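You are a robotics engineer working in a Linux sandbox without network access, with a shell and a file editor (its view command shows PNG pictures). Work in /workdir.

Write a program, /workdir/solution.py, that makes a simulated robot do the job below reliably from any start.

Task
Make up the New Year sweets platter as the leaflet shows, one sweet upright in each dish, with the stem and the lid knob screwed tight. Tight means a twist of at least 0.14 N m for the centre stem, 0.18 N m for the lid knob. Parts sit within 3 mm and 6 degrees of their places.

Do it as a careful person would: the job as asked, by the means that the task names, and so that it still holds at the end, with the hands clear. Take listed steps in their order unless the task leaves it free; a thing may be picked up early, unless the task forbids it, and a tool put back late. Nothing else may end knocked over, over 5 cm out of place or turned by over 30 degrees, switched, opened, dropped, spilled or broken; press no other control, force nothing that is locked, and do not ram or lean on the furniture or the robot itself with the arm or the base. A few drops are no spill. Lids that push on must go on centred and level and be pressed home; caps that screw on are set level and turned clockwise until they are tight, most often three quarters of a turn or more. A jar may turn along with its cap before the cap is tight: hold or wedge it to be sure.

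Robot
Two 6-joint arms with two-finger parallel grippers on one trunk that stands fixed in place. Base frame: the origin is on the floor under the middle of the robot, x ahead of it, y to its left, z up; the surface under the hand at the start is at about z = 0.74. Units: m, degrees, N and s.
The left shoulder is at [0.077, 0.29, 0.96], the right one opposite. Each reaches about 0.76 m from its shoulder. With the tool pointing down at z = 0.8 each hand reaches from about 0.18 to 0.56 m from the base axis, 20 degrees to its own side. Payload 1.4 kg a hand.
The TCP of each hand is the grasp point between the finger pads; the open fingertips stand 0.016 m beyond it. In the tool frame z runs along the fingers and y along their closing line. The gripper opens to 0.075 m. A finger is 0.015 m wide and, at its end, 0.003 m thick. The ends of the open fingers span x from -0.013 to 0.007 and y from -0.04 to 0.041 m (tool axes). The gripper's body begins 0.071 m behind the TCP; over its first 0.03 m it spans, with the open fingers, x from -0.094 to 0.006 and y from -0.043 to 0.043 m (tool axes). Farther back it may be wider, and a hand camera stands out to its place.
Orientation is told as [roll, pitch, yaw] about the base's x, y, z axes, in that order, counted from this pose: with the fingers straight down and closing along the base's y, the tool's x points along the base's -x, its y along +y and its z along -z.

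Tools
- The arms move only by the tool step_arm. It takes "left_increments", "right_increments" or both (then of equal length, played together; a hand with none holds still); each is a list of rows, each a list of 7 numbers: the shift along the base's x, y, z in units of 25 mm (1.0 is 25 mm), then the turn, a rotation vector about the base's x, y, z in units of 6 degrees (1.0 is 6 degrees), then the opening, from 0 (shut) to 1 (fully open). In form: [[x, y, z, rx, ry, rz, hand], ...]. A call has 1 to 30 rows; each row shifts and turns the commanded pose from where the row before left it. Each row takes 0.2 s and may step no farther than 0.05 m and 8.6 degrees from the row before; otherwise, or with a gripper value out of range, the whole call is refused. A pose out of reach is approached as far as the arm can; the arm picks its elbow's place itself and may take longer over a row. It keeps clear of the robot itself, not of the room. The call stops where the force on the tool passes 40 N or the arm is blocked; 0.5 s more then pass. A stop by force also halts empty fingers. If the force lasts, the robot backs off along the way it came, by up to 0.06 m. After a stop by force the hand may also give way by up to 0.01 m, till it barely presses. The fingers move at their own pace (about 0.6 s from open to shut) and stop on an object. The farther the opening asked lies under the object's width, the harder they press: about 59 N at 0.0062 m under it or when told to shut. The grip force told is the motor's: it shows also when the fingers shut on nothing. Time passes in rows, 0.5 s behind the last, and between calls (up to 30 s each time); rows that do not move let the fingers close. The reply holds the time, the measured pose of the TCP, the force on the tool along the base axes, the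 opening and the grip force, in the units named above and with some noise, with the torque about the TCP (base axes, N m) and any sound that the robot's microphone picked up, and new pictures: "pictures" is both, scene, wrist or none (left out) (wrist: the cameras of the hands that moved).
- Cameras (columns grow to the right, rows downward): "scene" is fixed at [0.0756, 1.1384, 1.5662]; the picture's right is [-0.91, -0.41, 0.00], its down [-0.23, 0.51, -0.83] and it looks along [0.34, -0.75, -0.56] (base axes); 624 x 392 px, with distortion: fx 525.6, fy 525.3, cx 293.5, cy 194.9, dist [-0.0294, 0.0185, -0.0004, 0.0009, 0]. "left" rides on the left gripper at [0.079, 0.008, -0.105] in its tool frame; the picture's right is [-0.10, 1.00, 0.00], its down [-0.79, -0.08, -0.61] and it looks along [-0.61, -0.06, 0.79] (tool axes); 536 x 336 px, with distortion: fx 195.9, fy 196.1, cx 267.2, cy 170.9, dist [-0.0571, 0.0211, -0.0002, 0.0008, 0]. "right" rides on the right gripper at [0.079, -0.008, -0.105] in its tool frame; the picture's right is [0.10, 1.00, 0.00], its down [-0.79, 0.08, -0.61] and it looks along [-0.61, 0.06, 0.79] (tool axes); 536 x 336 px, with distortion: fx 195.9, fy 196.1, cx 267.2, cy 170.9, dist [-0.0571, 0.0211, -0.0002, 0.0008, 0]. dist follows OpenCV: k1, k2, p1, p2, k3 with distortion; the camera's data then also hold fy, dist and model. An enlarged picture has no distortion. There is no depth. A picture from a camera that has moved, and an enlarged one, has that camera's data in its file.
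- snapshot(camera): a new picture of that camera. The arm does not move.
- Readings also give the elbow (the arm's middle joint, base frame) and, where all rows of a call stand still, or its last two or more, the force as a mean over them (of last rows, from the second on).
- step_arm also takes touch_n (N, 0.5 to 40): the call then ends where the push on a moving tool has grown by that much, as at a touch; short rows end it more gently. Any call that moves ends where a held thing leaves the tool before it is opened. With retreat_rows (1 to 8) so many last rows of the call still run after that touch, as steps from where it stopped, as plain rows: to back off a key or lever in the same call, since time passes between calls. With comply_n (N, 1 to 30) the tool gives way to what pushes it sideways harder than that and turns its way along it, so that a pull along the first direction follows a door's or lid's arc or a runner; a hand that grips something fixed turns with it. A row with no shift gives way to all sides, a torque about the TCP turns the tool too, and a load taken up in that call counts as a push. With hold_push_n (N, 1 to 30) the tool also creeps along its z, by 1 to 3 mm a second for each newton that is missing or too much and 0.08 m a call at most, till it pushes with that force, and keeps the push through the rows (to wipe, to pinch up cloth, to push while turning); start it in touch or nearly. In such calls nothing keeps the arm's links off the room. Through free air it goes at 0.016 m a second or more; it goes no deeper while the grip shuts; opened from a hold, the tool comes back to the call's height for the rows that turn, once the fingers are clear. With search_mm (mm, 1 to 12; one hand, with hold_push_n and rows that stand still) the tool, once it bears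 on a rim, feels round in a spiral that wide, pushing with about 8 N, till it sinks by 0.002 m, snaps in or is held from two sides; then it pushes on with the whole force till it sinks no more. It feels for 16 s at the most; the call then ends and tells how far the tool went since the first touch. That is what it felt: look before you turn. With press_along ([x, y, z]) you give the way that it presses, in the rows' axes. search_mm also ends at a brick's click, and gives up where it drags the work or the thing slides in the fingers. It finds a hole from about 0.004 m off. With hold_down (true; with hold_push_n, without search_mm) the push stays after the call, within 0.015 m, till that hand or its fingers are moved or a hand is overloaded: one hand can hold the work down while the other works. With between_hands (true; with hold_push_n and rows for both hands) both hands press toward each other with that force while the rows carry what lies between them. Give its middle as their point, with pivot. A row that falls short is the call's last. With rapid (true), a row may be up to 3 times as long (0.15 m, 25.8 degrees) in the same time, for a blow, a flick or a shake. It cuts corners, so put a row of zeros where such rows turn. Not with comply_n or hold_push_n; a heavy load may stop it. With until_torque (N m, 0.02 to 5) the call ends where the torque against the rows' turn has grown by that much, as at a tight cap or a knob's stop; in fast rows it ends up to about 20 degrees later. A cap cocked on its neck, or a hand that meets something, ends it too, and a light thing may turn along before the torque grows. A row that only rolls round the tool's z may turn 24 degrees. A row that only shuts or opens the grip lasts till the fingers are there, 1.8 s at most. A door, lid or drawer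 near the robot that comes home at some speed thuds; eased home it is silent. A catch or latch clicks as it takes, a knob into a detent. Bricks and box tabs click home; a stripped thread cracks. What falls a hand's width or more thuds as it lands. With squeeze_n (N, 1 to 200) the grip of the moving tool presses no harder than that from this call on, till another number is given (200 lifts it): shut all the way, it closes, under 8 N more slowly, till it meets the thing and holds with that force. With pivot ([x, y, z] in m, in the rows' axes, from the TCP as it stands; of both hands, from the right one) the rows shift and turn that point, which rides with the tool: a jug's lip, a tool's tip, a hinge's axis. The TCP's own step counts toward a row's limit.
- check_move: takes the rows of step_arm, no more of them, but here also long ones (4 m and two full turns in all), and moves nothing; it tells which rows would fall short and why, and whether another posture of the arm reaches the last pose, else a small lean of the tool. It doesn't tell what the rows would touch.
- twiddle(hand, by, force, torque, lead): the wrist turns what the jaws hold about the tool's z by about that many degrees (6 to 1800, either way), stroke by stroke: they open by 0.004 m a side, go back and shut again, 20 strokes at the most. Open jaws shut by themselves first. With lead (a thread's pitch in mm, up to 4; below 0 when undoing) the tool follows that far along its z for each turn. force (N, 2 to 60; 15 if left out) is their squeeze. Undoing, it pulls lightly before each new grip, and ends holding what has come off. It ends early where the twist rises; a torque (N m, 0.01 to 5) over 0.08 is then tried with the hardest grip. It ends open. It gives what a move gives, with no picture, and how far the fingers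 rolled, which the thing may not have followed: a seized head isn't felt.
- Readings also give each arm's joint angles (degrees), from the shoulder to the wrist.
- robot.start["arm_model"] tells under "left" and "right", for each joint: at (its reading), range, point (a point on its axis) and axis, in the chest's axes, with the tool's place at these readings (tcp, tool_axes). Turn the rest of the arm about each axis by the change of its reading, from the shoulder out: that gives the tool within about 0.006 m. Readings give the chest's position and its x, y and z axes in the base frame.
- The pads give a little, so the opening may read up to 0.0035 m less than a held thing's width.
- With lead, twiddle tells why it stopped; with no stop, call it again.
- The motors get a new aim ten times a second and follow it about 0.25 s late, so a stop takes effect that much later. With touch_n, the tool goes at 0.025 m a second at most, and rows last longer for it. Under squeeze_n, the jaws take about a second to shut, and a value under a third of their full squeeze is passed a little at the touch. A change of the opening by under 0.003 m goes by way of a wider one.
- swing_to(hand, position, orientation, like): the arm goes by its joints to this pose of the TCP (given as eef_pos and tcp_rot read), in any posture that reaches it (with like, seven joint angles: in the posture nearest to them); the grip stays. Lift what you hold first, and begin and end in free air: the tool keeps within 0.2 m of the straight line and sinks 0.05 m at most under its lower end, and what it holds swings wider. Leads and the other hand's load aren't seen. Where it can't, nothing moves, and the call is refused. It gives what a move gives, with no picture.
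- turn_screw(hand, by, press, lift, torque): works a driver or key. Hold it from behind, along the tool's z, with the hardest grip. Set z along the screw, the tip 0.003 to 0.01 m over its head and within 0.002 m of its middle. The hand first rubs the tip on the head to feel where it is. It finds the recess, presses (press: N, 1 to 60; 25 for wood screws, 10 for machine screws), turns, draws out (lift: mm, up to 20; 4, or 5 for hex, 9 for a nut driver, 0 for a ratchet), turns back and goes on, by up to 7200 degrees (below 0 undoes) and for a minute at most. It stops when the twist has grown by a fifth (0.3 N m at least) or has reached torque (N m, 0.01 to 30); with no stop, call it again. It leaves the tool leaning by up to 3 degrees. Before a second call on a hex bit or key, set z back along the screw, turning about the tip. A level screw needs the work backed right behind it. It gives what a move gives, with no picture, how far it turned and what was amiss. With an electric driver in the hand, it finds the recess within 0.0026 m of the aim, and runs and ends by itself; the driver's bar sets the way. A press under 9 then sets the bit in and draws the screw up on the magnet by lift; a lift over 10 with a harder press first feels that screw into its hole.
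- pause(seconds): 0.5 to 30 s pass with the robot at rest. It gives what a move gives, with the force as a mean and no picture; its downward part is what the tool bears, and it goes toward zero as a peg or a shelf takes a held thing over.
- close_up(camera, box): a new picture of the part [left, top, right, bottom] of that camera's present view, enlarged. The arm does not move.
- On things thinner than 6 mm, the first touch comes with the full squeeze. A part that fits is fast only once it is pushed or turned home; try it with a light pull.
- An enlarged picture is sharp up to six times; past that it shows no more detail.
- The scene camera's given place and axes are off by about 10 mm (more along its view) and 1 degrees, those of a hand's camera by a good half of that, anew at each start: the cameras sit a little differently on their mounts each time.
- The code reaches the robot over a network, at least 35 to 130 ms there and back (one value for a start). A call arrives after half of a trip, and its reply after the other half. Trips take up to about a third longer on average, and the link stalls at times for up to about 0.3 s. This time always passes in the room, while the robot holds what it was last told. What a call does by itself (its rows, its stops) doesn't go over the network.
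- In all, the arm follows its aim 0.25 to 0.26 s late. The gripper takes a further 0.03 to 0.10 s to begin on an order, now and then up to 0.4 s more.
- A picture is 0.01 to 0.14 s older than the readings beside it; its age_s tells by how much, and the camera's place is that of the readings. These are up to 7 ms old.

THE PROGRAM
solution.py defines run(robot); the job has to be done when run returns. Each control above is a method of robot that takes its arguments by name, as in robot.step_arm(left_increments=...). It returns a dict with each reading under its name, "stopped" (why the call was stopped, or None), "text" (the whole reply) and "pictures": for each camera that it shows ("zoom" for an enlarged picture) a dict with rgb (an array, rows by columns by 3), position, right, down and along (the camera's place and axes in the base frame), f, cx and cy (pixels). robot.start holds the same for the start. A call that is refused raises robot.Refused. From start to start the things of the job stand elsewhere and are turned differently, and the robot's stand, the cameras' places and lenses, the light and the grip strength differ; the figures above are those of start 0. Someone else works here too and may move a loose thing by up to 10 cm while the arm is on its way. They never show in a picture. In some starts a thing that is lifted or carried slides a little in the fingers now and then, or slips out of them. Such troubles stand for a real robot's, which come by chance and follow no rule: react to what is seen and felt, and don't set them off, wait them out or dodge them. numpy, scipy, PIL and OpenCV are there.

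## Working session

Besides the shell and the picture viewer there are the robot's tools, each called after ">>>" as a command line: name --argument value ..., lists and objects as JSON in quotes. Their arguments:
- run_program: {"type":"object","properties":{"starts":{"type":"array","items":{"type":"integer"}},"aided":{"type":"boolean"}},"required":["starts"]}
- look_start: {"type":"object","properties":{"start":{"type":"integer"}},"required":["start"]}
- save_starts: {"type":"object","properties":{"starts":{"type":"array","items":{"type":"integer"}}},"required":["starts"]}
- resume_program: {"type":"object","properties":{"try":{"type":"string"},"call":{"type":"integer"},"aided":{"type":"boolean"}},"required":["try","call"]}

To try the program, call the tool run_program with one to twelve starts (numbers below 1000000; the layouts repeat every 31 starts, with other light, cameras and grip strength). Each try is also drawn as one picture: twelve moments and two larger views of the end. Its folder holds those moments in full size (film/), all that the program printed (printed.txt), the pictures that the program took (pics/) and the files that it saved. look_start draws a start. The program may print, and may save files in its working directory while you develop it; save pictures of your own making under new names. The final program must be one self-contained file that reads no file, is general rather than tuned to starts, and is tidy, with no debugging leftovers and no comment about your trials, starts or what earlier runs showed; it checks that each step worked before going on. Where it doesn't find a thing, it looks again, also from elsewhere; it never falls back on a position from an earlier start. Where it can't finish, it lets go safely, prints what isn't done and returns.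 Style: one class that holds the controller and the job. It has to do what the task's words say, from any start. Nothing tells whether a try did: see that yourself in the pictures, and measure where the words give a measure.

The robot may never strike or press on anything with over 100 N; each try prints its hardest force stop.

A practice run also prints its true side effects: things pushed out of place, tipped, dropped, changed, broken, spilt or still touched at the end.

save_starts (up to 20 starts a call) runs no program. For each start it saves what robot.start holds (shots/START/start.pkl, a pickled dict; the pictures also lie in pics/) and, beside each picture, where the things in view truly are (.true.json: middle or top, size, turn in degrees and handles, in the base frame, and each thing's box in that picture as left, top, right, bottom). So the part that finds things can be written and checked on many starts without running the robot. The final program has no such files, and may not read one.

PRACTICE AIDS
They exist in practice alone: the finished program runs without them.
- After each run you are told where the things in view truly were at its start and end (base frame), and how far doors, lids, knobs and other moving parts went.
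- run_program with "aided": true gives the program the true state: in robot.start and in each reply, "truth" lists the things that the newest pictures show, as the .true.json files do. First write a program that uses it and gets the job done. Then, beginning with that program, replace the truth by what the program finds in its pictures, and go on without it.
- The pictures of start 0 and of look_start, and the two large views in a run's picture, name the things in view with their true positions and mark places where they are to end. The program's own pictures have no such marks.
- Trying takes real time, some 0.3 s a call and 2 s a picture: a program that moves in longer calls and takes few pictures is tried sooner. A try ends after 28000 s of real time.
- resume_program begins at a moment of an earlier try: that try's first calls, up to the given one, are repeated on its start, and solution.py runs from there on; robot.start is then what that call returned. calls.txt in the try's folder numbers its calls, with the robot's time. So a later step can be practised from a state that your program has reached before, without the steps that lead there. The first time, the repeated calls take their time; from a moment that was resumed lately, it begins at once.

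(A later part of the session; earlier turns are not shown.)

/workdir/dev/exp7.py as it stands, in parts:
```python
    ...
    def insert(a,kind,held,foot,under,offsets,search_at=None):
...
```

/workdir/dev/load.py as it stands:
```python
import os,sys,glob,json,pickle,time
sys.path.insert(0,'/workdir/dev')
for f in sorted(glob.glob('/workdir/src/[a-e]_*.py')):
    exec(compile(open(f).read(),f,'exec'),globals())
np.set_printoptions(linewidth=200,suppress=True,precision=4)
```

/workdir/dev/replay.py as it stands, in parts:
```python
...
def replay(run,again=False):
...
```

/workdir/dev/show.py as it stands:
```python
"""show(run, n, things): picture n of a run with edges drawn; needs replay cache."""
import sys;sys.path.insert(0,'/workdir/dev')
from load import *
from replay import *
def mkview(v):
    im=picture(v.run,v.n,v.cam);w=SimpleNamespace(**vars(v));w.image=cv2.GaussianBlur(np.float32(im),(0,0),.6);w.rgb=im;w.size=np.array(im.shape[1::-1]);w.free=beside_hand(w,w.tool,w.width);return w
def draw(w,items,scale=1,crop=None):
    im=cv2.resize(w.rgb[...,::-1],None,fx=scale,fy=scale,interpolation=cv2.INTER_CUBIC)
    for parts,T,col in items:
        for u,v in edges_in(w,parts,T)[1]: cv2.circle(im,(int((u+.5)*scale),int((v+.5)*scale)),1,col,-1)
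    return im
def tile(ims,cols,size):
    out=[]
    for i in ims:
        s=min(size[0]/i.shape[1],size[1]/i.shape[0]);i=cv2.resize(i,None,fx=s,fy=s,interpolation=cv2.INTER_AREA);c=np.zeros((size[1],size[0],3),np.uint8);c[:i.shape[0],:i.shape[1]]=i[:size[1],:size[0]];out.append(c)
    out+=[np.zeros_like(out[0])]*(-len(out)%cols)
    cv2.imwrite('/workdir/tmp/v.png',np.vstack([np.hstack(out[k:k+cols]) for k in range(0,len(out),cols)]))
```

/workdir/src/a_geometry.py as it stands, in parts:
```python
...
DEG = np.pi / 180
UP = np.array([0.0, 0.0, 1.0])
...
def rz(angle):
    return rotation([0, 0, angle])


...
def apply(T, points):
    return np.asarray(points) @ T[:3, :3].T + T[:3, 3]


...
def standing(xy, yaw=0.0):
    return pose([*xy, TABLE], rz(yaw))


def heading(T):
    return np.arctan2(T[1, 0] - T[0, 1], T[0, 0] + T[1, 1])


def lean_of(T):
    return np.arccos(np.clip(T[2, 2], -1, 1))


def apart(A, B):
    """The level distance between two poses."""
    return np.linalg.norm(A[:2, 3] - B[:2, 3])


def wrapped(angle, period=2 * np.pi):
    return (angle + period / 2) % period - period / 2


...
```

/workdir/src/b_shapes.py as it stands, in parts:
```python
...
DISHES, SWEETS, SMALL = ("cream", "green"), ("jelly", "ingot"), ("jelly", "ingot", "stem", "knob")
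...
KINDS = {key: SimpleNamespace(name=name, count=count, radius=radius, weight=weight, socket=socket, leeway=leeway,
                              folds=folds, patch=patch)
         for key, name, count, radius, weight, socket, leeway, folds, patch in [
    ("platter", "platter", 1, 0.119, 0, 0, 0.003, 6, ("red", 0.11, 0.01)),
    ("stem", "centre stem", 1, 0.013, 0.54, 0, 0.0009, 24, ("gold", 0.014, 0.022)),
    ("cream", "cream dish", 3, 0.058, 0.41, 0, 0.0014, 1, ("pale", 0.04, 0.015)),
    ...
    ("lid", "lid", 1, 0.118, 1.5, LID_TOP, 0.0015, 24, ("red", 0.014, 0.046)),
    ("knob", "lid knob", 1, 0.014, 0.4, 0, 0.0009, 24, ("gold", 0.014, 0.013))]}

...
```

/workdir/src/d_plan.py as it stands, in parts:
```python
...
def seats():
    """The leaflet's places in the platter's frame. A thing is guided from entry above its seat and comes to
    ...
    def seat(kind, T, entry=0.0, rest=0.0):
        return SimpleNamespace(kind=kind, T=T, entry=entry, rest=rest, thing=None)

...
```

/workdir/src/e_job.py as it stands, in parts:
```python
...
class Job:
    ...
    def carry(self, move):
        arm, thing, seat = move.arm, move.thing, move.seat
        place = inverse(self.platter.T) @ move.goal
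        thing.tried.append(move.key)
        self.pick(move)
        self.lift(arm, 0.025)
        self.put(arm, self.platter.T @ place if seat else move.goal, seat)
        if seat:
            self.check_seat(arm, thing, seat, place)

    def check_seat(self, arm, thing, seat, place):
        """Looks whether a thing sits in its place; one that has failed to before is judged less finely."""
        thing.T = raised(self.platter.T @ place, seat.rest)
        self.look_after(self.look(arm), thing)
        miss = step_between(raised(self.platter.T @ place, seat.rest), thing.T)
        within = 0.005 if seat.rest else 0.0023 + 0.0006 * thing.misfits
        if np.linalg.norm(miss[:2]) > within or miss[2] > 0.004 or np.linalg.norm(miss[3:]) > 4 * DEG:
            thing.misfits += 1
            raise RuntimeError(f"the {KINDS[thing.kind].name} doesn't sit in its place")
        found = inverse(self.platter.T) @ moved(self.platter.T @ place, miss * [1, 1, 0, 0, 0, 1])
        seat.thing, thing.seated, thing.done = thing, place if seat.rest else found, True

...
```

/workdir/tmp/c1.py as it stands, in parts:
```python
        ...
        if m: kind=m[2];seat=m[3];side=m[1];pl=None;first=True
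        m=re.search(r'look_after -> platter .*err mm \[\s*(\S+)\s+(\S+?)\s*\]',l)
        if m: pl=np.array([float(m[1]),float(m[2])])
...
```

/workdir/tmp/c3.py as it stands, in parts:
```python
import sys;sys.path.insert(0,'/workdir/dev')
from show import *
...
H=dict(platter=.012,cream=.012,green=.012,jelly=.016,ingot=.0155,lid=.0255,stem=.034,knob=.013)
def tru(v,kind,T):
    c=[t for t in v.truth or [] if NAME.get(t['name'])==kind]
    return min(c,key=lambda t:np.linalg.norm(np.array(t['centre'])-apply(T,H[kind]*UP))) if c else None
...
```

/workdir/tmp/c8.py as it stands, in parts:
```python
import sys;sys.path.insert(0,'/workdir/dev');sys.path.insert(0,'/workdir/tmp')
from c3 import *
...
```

```bash
cd /workdir; cat > tmp/c9.py <<'EOF'
"""Every check_seat: believed and true miss relative to the nominal seat."""
import sys;sys.path.insert(0,'/workdir/dev');sys.path.insert(0,'/workdir/tmp')
from c3 import *
import re,collections
S=seats();D=collections.defaultdict(list)
for run in sys.argv[1:]:
    R=replay(run);lines=open(f'/workdir/runs/{run}/out.txt').read().split('\n');pl=None
    ok={int(l.split()[0]):1 for l in lines if 'check_seat' in l};ok.update({int(l.split()[0]):0 for l in lines if "doesn't sit" in l})
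    for r in R.rec:
        if r.n in ok and r.caller=='look_after' and r.T is not None:
            v=R.views[r.n];a,b=tru(v,r.kind,r.T),tru(v,'platter',r.platter)
            if not a or not b: continue
            yaw=heading(r.platter)+wrapped((b['yaw']+90)*DEG-heading(r.platter),np.pi/3);P=standing(b['centre'][:2],yaw)
            s=min((s for s in S if s.kind==r.kind),key=lambda s:apart(P@s.T,r.T));G=P@s.T;ax=rz(np.arctan2(s.T[1,3],s.T[0,3])+yaw)
            t=ax.T@(np.array(a['centre'])-apply(G,H[r.kind]*UP))*1e3;e=np.r_[rz(heading(r.platter)-yaw).dot(ax).T@(apply(r.T,H[r.kind]*UP)-apply(r.platter@s.T,H[r.kind]*UP))*1e3]
            f=KINDS[r.kind].folds;ty=0 if f==24 else wrapped(a['yaw']+90*(r.kind in DISHES)-heading(G)/DEG,360/f);ey=0 if f==24 else wrapped((heading(r.T)-heading(r.platter@s.T))/DEG,360/f)
            ft=(rz(heading(r.platter)-yaw)@ax).T@(r.T-r.platter@s.T)[:3,3]*1e3
            D[r.kind].append(np.r_[t,ty,e-t,ey-ty])
            if not ok[r.n] or np.hypot(*t[:2])>2.6 or abs(ty)>4: print(run[9:],r.n,r.kind,'ok' if ok[r.n] else 'REJ','true',t.round(1),'yaw %.0f tilt %d'%(ty,a['tilt']),'| est',e.round(1),'foot',ft.round(1),'yaw %.1f lean %.1f match %.2f'%(ey,lean_of(r.T)/DEG,r.match))
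for k,v in D.items():
    v=np.array(v);print(k,len(v),'true mean',np.median(v,0)[:4].round(1),'sd',v.std(0)[:4].round(1),' est-true mean',v.mean(0)[4:].round(1),'sd',v.std(0)[4:].round(1))
EOF
python3 tmp/c9.py 021_start{0,1,2,3,4,5,6,8,9,12,17}
```

```text
0 764 jelly REJ true [-2.2 -0.7  2. ] yaw 0 tilt 0 | est [-1.7 -1.6  2. ] foot [-1.8 -1.9  2. ] yaw 0.0 lean 1.1 match 0.99
0 842 ingot REJ true [-1.4 -0.7  1.5] yaw 1 tilt 0 | est [-1.4 -2.4  0.6] foot [-1.4 -2.5  0.6] yaw 1.2 lean 0.1 match 1.00
0 898 ingot REJ true [-3.3 -4.8  1.5] yaw -3 tilt 0 | est [-3.6 -6.2  0.5] foot [-3.6 -6.2  0.5] yaw -2.4 lean 0.3 match 1.00
2 515 cream REJ true [1.1 1.8 0. ] yaw 0 tilt 0 | est [1.7 2.4 1.2] foot [1.7 2.6 1.2] yaw 0.1 lean 0.7 match 1.00
2 826 green REJ true [-1.  -5.9  6. ] yaw -1 tilt 6 | est [ 0.4 -4.   4.8] foot [-0.4 -5.1  4.9] yaw 0.1 lean 6.6 match 1.00
2 997 green REJ true [ 0.7 -4.5  6. ] yaw -1 tilt 6 | est [-0.8 -3.9  5.5] foot [-1.5 -4.9  5.6] yaw -0.5 lean 5.9 match 0.98
2 1056 jelly REJ true [ 2.4 -1.3  2. ] yaw 0 tilt 0 | est [ 1.4 -2.9  1.8] foot [ 1.4 -3.3  1.8] yaw 0.0 lean 1.6 match 1.00
2 1082 jelly ok true [2.9 1.8 2. ] yaw 0 tilt 0 | est [ 1.6 -0.1  2.1] foot [ 1.6 -0.7  2.1] yaw 0.0 lean 2.0 match 1.00
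4 380 cream REJ true [-1.6 -0.9  0. ] yaw 0 tilt 0 | est [-2.3 -0.2  3.1] foot [-2.5 -0.2  3.1] yaw -0.5 lean 1.0 match 0.99
6 336 cream REJ true [ 0.7 -0.3  0. ] yaw -1 tilt 0 | est [2.3 2.4 3.4] foot [2.3 2.5 3.4] yaw -1.0 lean 0.8 match 0.78
6 437 cream REJ true [ 0.5 -0.8  0. ] yaw 0 tilt 0 | est [ 1.  -2.9  1.4] foot [ 1.  -2.8  1.4] yaw -0.1 lean 0.4 match 0.85
6 694 jelly REJ true [-2.3  1.5  2. ] yaw 0 tilt 0 | est [-1.9  1.4  1.3] foot [-1.9  1.6  1.3] yaw 0.0 lean 0.9 match 1.00
6 748 ingot ok true [-2.3  2.   1.5] yaw 2 tilt 0 | est [-1.  -1.5 -0.7] foot [-1.  -1.5 -0.7] yaw 1.9 lean 0.1 match 1.00
6 1673 knob ok true [ 80.3 -22.4 -11.7] yaw 0 tilt 90 | est [ 2.7 -3.2  5.2] foot [ 2.6 -3.5  5.2] yaw 0.0 lean 1.1 match 1.00
8 634 jelly REJ true [ 2.6 -1.6  2. ] yaw 0 tilt 0 | est [ 1.5 -2.2  1.7] foot [ 1.5 -2.7  1.7] yaw 0.0 lean 1.8 match 0.98
8 765 ingot REJ true [-0.4 -2.7  1.5] yaw -1 tilt 0 | est [-0.2 -4.1 -0.1] foot [-0.3 -3.9 -0.1] yaw -1.0 lean 0.6 match 0.98
8 827 ingot REJ true [-0.4  0.6  1.5] yaw -2 tilt 0 | est [-0.7  3.   0.4] foot [-0.6  3.5  0.4] yaw -2.2 lean 1.7 match 1.00
8 856 ingot ok true [-1.4 -3.4  1.5] yaw -4 tilt 0 | est [-1.2 -1.4  0.1] foot [-1.2 -1.1  0.1] yaw -2.9 lean 1.1 match 1.00
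12 554 jelly ok true [-2.   2.6  2. ] yaw 0 tilt 0 | est [-2.1  1.   1.9] foot [-2.2  0.7  1.9] yaw 0.0 lean 1.4 match 0.97
12 606 ingot REJ true [-1.  -2.   1.5] yaw 0 tilt 0 | est [-1.3 -3.9 -0.4] foot [-1.2 -3.9 -0.4] yaw -1.4 lean 0.3 match 0.98
stem 11 true mean [0.  0.  4.5 0. ] sd [0. 0. 0. 0.]  est-true mean [0.2 0.3 0.6 0. ] sd [0.9 0.6 0.6 0. ]
cream 25 true mean [0.3 0.2 0.  0. ] sd [0.7 1.  0.  0.4]  est-true mean [0.  0.  0.8 0. ] sd [0.9 0.9 1.1 0.3]
green 20 true mean [ 0.3 -0.7  0.   0. ] sd [0.8 1.6 1.8 0.6]  est-true mean [ 0.1  0.6 -0.1  0.2] sd [0.7 0.9 0.5 0.4]
jelly 17 true mean [-1.3 -0.4  2.   0. ] sd [1.9 1.3 0.  0. ]  est-true mean [-0.2 -0.4 -0.3  0. ] sd [0.7 1.2 0.3 0. ]
ingot 15 true mean [-1.1 -0.   1.5  0. ] sd [1.1 1.7 0.  1.9]  est-true mean [-0.1 -0.7 -1.4 -0.4] sd [0.6 1.6 0.4 0.9]
lid 7 true mean [ 0.  -0.   0.8  0. ] sd [0.7 0.7 0.  0. ]  est-true mean [-0.3 -0.1 -0.1  0. ] sd [0.7 1.2 0.5 0. ]
knob 5 true mean [0.  0.  5.3 0. ] sd [32.1  9.   6.8  0. ]  est-true mean [-15.3   4.4   3.6   0. ] sd [31.2  7.4  6.6  0. ]
```

```bash
cd /workdir; awk '$1>=1655' runs/021_start6/out.txt | cut -c1-170; python3 - <<'EOF'
import json,glob
d=json.load(open(glob.glob('/workdir/shots/0/pics/*scene.true.json')[0]));print(d.keys());print({k:v for k,v in d.items() if k!='things'});print(d['things'][2])
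import sys;sys.path.insert(0,'/workdir/dev')
from show import *
R=replay('021_start6');ims=[]
for n in sorted(R.views)[-6:]:
    w=mkview(R.views[n]);it=[(r.parts,r.T,(0,255,0)) for r in R.rec if r.n==n and r.T is not None and r.kind=='knob'];im=draw(w,it,2);cv2.putText(im,str(n),(5,35),0,1.2,(0,255,255),2);ims.append(im)
    print(n,[(t['centre'],t['tilt']) for t in R.views[n].truth if t['name']=='lid knob'])
tile(ims,3,(640,420))
EOF
```

```text
      platter#0 [508.3 13.2 0.0 y-1] err mm [3.3 0.2] z 0.0 yaw 0.4 tilt est 0.0 true 0
      stem#1 [495.9 -189.2 0.0 y-0] err mm [ 3.9 -0.2] z 0.0 yaw 0.0 tilt est 0.0 true 0
      cream#2 [334.9 216.9 0.0 y-126] err mm [3.9 0.9] z 0.0 yaw 0.2 tilt est 0.0 true 0
      cream#3 [515.6 223.7 0.0 y77] err mm [3.6 0.7] z 0.0 yaw -0.7 tilt est 0.0 true 0
      cream#4 [736.7 300.8 0.0 y176] err mm [ 0.7 -0.2] z 0.0 yaw 0.4 tilt est 0.0 true 0
      green#5 [478.3 412.2 0.0 y-1] err mm [4.3 0.2] z 0.0 yaw -0.2 tilt est 0.0 true 0
      green#6 [367.7 421.1 0.0 y171] err mm [4.7 1.1] z 0.0 yaw -0.9 tilt est 0.0 true 0
      green#7 [634.2 485.6 0.0 y11] err mm [ 1.2 -2.4] z 0.0 yaw -0.1 tilt est 0.0 true 0
      jelly#8 [306.8 -111.4 0.0 y-0] err mm [ 3.8 -1.4] z 0.0 yaw 0.0 tilt est 0.0 true 0
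      jelly#9 [327.4 75.4 0.0 y0] err mm [3.4 0.4] z 0.0 yaw 0.0 tilt est 0.0 true 0
      jelly#10 [314.0 -229.7 0.0 y-0] err mm [ 4.  -1.7] z 0.0 yaw 0.0 tilt est 0.0 true 0
      ingot#11 [395.3 -164.7 0.0 y-82] err mm [ 3.3 -0.7] z 0.0 yaw 2.4 tilt est 0.0 true 0
      ingot#12 [331.2 -337.4 0.0 y-101] err mm [ 4.2 -1.4] z 0.0 yaw 0.1 tilt est 0.0 true 0
      ingot#13 [312.0 -14.0 0.0 y17] err mm [ 4. -1.] z 0.0 yaw 1.2 tilt est 0.0 true 0
      lid#14 [575.0 -410.3 0.0 y-0] err mm [ 4.  -0.3] z 0.0 yaw 0.0 tilt est 0.0 true 0
      knob#15 [313.7 -436.3 0.0 y-0] err mm [ 4.7 -1.3] z 0.0 yaw 0.0 tilt est 0.0 true 0
      left [-0.2  1.  -1.3  0.3 -1.3 -0.3] [ 3.7 -5.1 -4.2] [-0.17 -0.08  0.07] [ 0.2  3.  -2.1] [-0.21 -0.95]
      right [-0.   0.  -0.2 -0.4 -0.7 -2.1] [-4.9 -2.6  7.8] [ 0.21 -0.13 -0.36] [-0.2 -3.  -4.3] [ 0.27 -1.02]
1658 2770.6    trim 4 0.9 -> 0.9 5 calls
1659 2773.1   land aimed [ 0.1  0.9 -0.1] sank 3.6 of 8.0 end [-0.9  0.7 -3.6] q6 -89 F [-2.6, -2.7, 2.8] M [0.03, 0.09, 0.04] w 0.0269
1660 2774.8   plunge -> miss [1.1 1.6 8.8] at z 75.5 F [-2.3, -2.0, 3.8] M [-0.02, 0.13, 0.03] w 0.0269
1661 2777.4   plunge -> miss [ 0.1  1.7 -0.4] at z 100.3 F [2.0, 2.2, -2.0] M [0.02, -0.02, -0.01] w 0.0269
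1662 2777.4   look_after -> platter [413.2 24.0 0.0 y-7] err mm [ 3.2 -3. ] z 0.0 yaw -0.1 tilt est 0.0 true 0
1663 2777.4   check_hold change [-0.1  0.  -0.5 -0.1  0.1  0. ] err mm [-3.9 -1.4] z -4.3 yaw 0.0 tilt est 1.9 true 7
1664 2780.1    plunge -> miss [-0.   2.  -0.9] at z 82.8 F [-2.2, -2.4, 0.7] M [0.03, 0.06, 0.0] w 0.0269
1665 2781.9    trim 5 1.0 -> 0.1 1 calls
1667 2785.2    trim 4 1.9 -> 0.1 2 calls
1668 2787.7   land aimed [ 0.1 -0.1 -0. ] sank 4.2 of 8.0 end [-1.  -0.3 -4.2] q6 -91 F [-2.2, -2.8, 2.1] M [0.02, 0.07, 0.02] w 0.0269
1669 2789.4   plunge -> miss [-2.8 -1.4  8.1] at z 74.8 F [-2.0, -3.8, 4.4] M [0.01, 0.13, 0.02] w 0.0269
1672 2795.6   plunge -> miss [ 0.6  0.6 -0. ] at z 151.5 F [1.4, 1.9, -1.0] M [0.04, -0.01, 0.02] w 0.0430
1673 2795.6    look_after -> knob [415.2 19.8 71.9 y143] err mm [-71.7  25.1] z 21.9 yaw 0.0 tilt est 1.1 true 90
1673 2795.6   check_seat -> knob [0. 0. 0.]
1673 2795.6  == advance knob
1673 2795.6  screw_down knob
1677 2808.1   look_after -> platter [416.0 26.2 0.0 y-7] err mm [ 6.  -0.8] z 0.0 yaw -0.3 tilt est 0.0 true 0
1679 2814.2    plunge -> miss [1.3 1.  1.8] at z 78.1 F [-1.0, 1.0, 1.9] M [0.0, 0.04, 0.02] w 0.0517
1681 2817.5    trim 1 2.4 -> 1.4 2 calls
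1681 2817.5   descend -> miss [ 0.7  1.  -0.8]
1685 2826.4  PRINT Trying again: the fingers missed the lid knob.
1685 2826.4  PRINT CAPPED
1685 2826.4  end; cpu 180
dict_keys(['time_s', 'things'])
{'time_s': 0.0}
{'name': 'jelly cup', 'centre': [0.394, 0.09, 0.756], 'size': [0.044, 0.044, 0.032], 'yaw': -176.0, 'tilt': 0, 'foot_top_z': [0.74, 0.772], 'box': [339, 210, 356, 229]}
1650 [([0.416, 0.026, 0.858], 7)]
1651 [([0.416, 0.026, 0.858], 7)]
1662 [([0.416, 0.025, 0.858], 7)]
1663 [([0.416, 0.026, 0.858], 7)]
1673 [([0.487, -0.005, 0.808], 90)]
1677 [([0.487, -0.005, 0.808], 90)]
```

View /workdir/tmp/v.png

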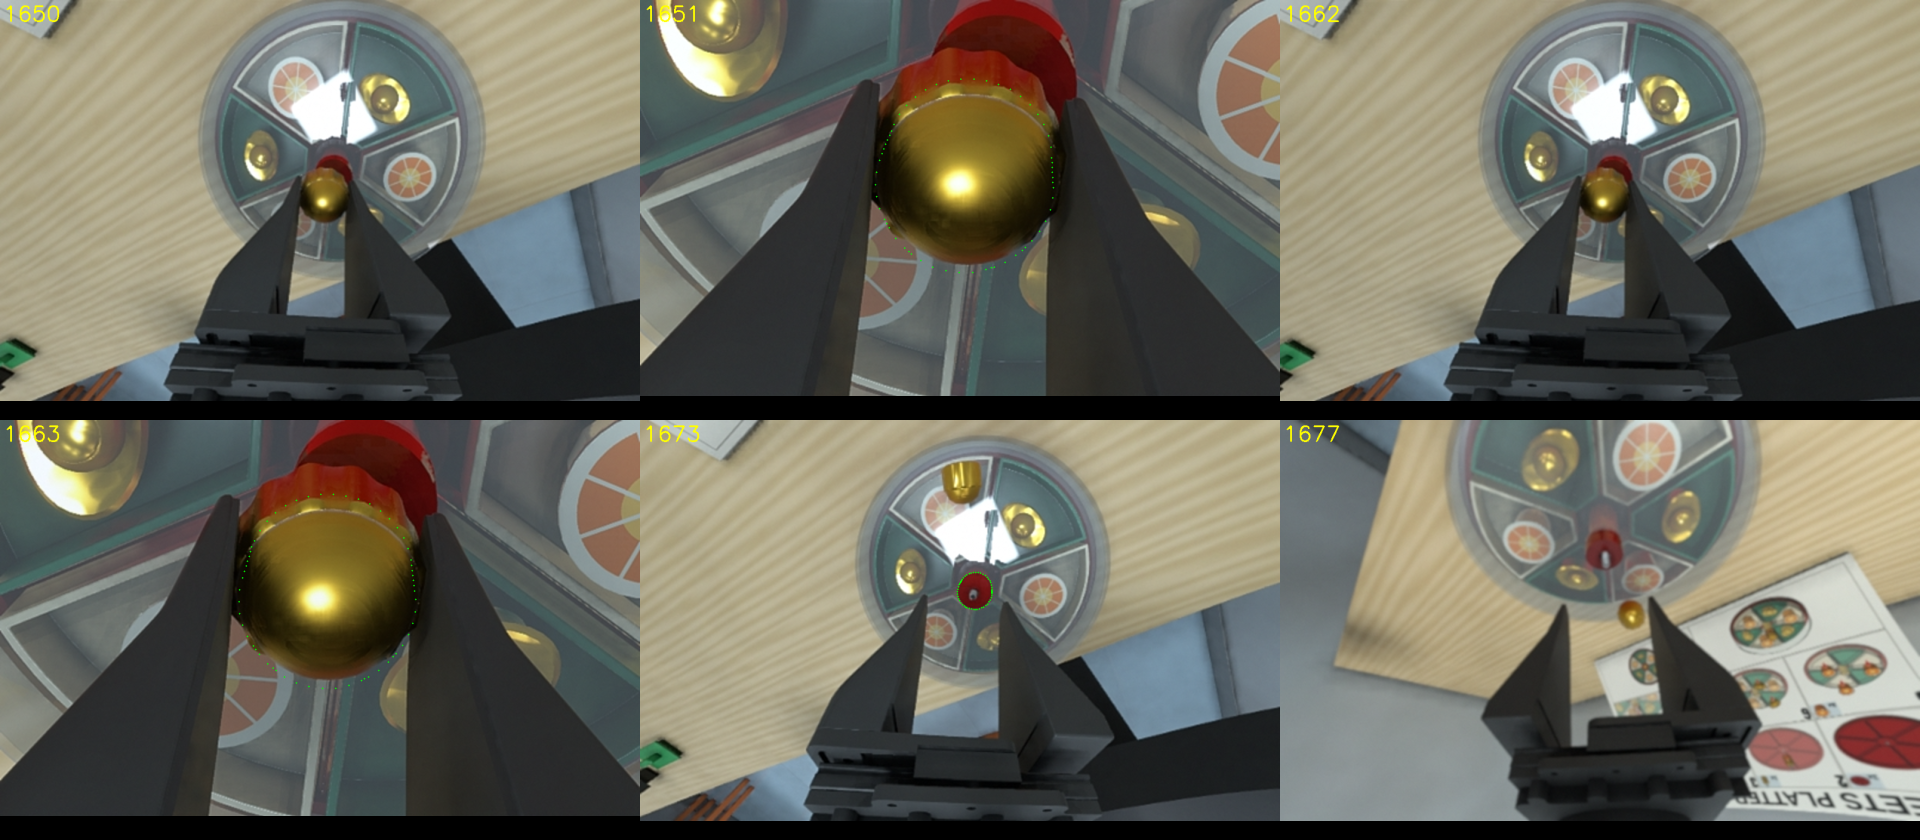

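```bash
cd /workdir; grep -n -B5 -A9 "left the tool" runs/021_start0/out.txt | grep -v "trim\|plunge" | cut -c1-165 | head -40; echo; grep -n -B3 -A6 "stop: .*left the tool" runs/021_start1/out.txt | cut -c1-165; echo; grep -n -B8 -A3 -m1 "blocked" runs/021_start5/out.txt | cut -c1-165; echo; tail -5 runs/021_start0/out.txt | cut -c1-160; grep "==\|stem" runs/021_start14/out.txt | tail -4| cut -c1-160; python3 - <<'EOF'
import pickle,numpy as np
for run in ('021_start0','021_start1','019_start12','019_start5','021_start5'):
    L=pickle.load(open(f'/workdir/runs/{run}/log.pkl','rb'))['log'];c=0
    for n,(nm,k,r) in enumerate(L):
        if r.get('stopped') and ('left the tool' in r['stopped'] or 'blocked' in r['stopped']) and c<2:
            c+=1;h='left' if 'left_increments' in k else 'right';p=[x[2] for x in L[:n] if h+'_eef_pos' in x[2]][-1]
            g=[x[2]['time'] for x in L[:n] if 'squeeze_n' in x[1]][-1]
            print(run,n+1,len(k[h+'_increments']),r['stopped'][:45],p[h+'_eef_pos'],'->',r[h+'_eef_pos'],'since grip %.1f'%(r['time']-g),r[h+'_joint angles'],r[h+'_ft_force'],[l[:90] for l in r['text'].split('\n') if 'heard' in l or 'sound' in l])
EOF
```

```text
36-  76  151.2    look_after -> jelly [392.7 98.6 0.0 y-30] err mm [-1.3  8.6] z 0.0 yaw 0.0 tilt est 0.0 true 0
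38-  78  157.0    descend -> miss [-0.1 -0.   0.4]
39-  80  160.3   pick -> F [-1.0, 0.5, 0.1] M [-0.03, 0.01, 0.0] w 0.0434
41:  83  166.4      !! stop: stopped in row 11 (left hand): the held thing left the tool; the commanded pose is now the measured one
42:  84  167.2  PRINT Trying again: stopped in row 11 (left hand): the held thing left the tool; the commanded pose is now the measured one.
43-  84  167.2  recover 
45-  90  176.5  recognise -> jelly True [445.6 188.1 0.0 y-0] err mm [-1.4  7.1] z 0.0 yaw 0.0 tilt est 0.0 true 0
46-  90  176.5  == draw_platter
47-  90  176.5  drag [552.0 31.4 0.0 y-0] to [430.0 30.0 0.0 y-0]
48-  93  182.7    look_after -> platter [551.3 32.3 0.0 y0] err mm [-0.7 10.3] z 0.0 yaw 0.2 tilt est 0.0 true 0
50-  95  188.2    descend -> miss [1.  0.8 0.6]
51-  97  190.9   pick -> F [1.5, -0.5, 0.4] M [0.16, 0.05, -0.2] w 0.0084
--
219- 424  783.0    look_after -> green [386.5 350.7 0.0 y101] err mm [-1.5  8.7] z 0.0 yaw 0.7 tilt est 0.0 true 0
222- 427  790.4    descend -> miss [-0.5 -0.4  1.2]
223- 429  793.3   pick -> F [1.1, -0.1, 0.1] M [0.0, 0.0, 0.02] w 0.0032
224: 430  795.8       !! stop: stopped in row 10 (left hand): the held thing left the tool; the commanded pose is now the measured one
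225: 431  796.5  PRINT Trying again: stopped in row 10 (left hand): the held thing left the tool; the commanded pose is now the measured one.
226- 431  796.5  recover 
228- 437  805.3  recognise -> green True [385.8 350.2 0.0 y100] err mm [-3.2  8.2] z 0.0 yaw 0.3 tilt est 0.0 true 0
229- 437  805.3  == advance green
230- 437  805.3  carry left green#5 [385.8 350.2 0.0 y100] to [470.7 91.2 6.0 y59] seat strain 0.15 tilt 20 at [41.  6.]
231- 440  808.9    look_after -> green [386.2 351.3 0.0 y100] err mm [-2.8  9.3] z 0.0 yaw 0.5 tilt est 0.0 true 0
233- 442  814.7    descend -> miss [-2.  -0.3 -0.8]
234- 444  817.8   pick -> F [-0.7, 0.2, -0.2] M [0.02, -0.02, -0.02] w 0.0029

368- 630 1150.5    descend -> miss [ 0.2  0.5 -0.2]
369- 632 1153.3   pick -> F [1.8, -0.1, -0.7] M [-0.03, 0.02, 0.04] w 0.0252
370- 633 1156.0   plunge -> miss [ 0.6 -0.2  0.7] at z 45.3 F [1.3, -1.1, -2.7] M [-0.01, -0.04, 0.03] w 0.0252
371: 635 1159.5      !! stop: stopped in row 10 (right hand): the held thing left the tool; the commanded pose is now the measured one
372- 635 1159.5      !! heard: thud
373- 636 1160.4  PRINT Trying again: stopped in row 10 (right hand): the held thing left the tool; the commanded pose is now the measured one.
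374- 636 1160.4  recover 
375- 639 1165.0   plunge -> miss [ 0.2 -0.3  1.6] at z 141.6 F [2.7, -1.8, -1.3] M [-0.02, 0.04, 0.04] w 0.0119
376- 642 1168.0  recognise -> knob False [426.6 -466.2 0.0 y0] err mm [ 229.6 -282.2] z 745.0 yaw 0.0 tilt est 0.0 true 90
377- 645 1172.2  recognise -> knob False [426.6 -466.2 0.0 y0] err mm [ 229.6 -282.2] z 745.0 yaw 0.0 tilt est 0.0 true 90

251- 500  892.1   check_seat -> green [-0.8  0.2  0. ]
252- 500  892.1  == advance green
253- 500  892.1  carry left green#5 [532.7 495.7 0.0 y7] to [352.5 34.0 6.0 y-179] seat strain 3.24 tilt 10 at [ 38. -22.]
254- 503  897.6    look_after -> green [535.2 495.2 0.0 y7] err mm [ 31.2 -14.8] z 0.0 yaw -2.3 tilt est 0.0 true 0
255- 505  903.2     plunge -> miss [-0.4 -0.2 -0.6] at z 17.1 F [-1.4, -0.8, 2.3] M [-0.02, 0.06, 0.02] w 0.0279
256- 505  903.2    descend -> miss [-0.4 -0.2 -0.6]
257- 507  906.4   pick -> F [1.1, -0.4, -0.1] M [-0.04, 0.01, 0.04] w 0.0035
258- 508  909.0   plunge -> miss [-0.7  0.4 -1.9] at z 51.8 F [1.6, -0.1, -2.7] M [0.04, -0.07, 0.05] w 0.0035
259: 510  916.9      !! stop: stopped in row 30 (left hand): the arm was blocked; the commanded pose is now the measured one
260- 511  917.7  PRINT Trying again: stopped in row 30 (left hand): the arm was blocked; the commanded pose is now the measured one.
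261- 511  917.7  recover 
262- 515  926.3   check_hold change [-0.3 -0.7 -0.2  0.3 -0.4  1.4] err mm [ 41.7 -10.6] z 10.1 yaw -2.2 tilt est 0.4 true 3

 901 1601.4   plunge -> miss [-0.4  0.5  0.1] at z 140.1 F [1.6, 1.3, -0.9] M [0.04, -0.05, 0.03] w 0.0526
 901 1601.4  == advance ingot
 901 1601.4  PRINT Giving up: no grasp takes the chocolate ingot to its place.
 901 1601.4  PRINT CAPPED
 901 1601.4  end; cpu 138
 115  226.5  == draw_platter
 115  226.5  == advance stem
 115  226.5  PRINT Giving up: no grasp takes the centre stem to its place.
 120  240.8  PRINT Not done: centre stem, cream dish, cream dish, cream dish, green dish, green dish, green dish, jelly cup, jelly cup, jelly cup, chocolate ing
021_start0 83 16 stopped in row 11 (left hand): the held thing [0.386, 0.0872, 0.8059] -> [0.4535, 0.2285, 0.8235] since grip 6.1 [9.8, 33.3, 0.0, 97.0, 39.1, 80.3, -34.4] [1.9, -1.4, 0.9] []
021_start0 430 10 stopped in row 10 (left hand): the held thing [0.3793, 0.3834, 0.772] -> [0.3808, 0.3836, 0.7965] since grip 2.5 [-16.1, 23.6, 0.0, 120.1, 23.0, 86.2, -3.1] [-0.3, 0.5, 1.0] []
021_start1 635 30 stopped in row 10 (right hand): the held thin [0.3665, -0.526, 0.787] -> [0.4166, -0.4696, 0.8602] since grip 6.2 [-24.5, 22.3, 0.0, 105.7, 31.4, 88.4, -14.5] [2.0, -0.7, 0.2] ['heard: thud']
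019_start12 648 10 stopped in row 10 (right hand): the held thin [0.2688, 0.1635, 0.7842] -> [0.2682, 0.1635, 0.8122] since grip 3.8 [65.5, 44.7, 0.0, 82.8, 25.1, 90.3, 4.2] [-0.1, 0.3, 0.4] []Traceback (most recent call last):
  File "<stdin>", line 8, in <module>
KeyError: 'right_increments'
```

```bash
cd /workdir; wc -l src/*.py dev/*.py
```

```text
   267 src/a_geometry.py
   188 src/b_shapes.py
   200 src/c_vision.py
    93 src/d_plan.py
   854 src/e_job.py
     6 dev/build.py
    30 dev/cal.py
     8 dev/ed.py
    16 dev/exp1.py
    20 dev/exp10.py
    49 dev/exp2.py
    16 dev/exp3.py
    28 dev/exp4.py
    50 dev/exp5.py
    61 dev/exp6.py
    83 dev/exp7.py
    22 dev/exp8.py
    26 dev/exp9.py
    40 dev/harness.py
    55 dev/kin.py
    24 dev/lib.py
     5 dev/load.py
     6 dev/mkexp.py
     9 dev/mkshort.py
    62 dev/mock.py
    31 dev/mock0.py
     9 dev/mont.py
   133 dev/motion0.py
    15 dev/plot.py
    44 dev/replay.py
     5 dev/resume.py
    19 dev/resurvey.py
    30 dev/shapefit.py
     5 dev/short.py
    17 dev/show.py
   119 dev/spy.py
    19 dev/vis.py
    77 dev/vis0.py
  2741 total
```

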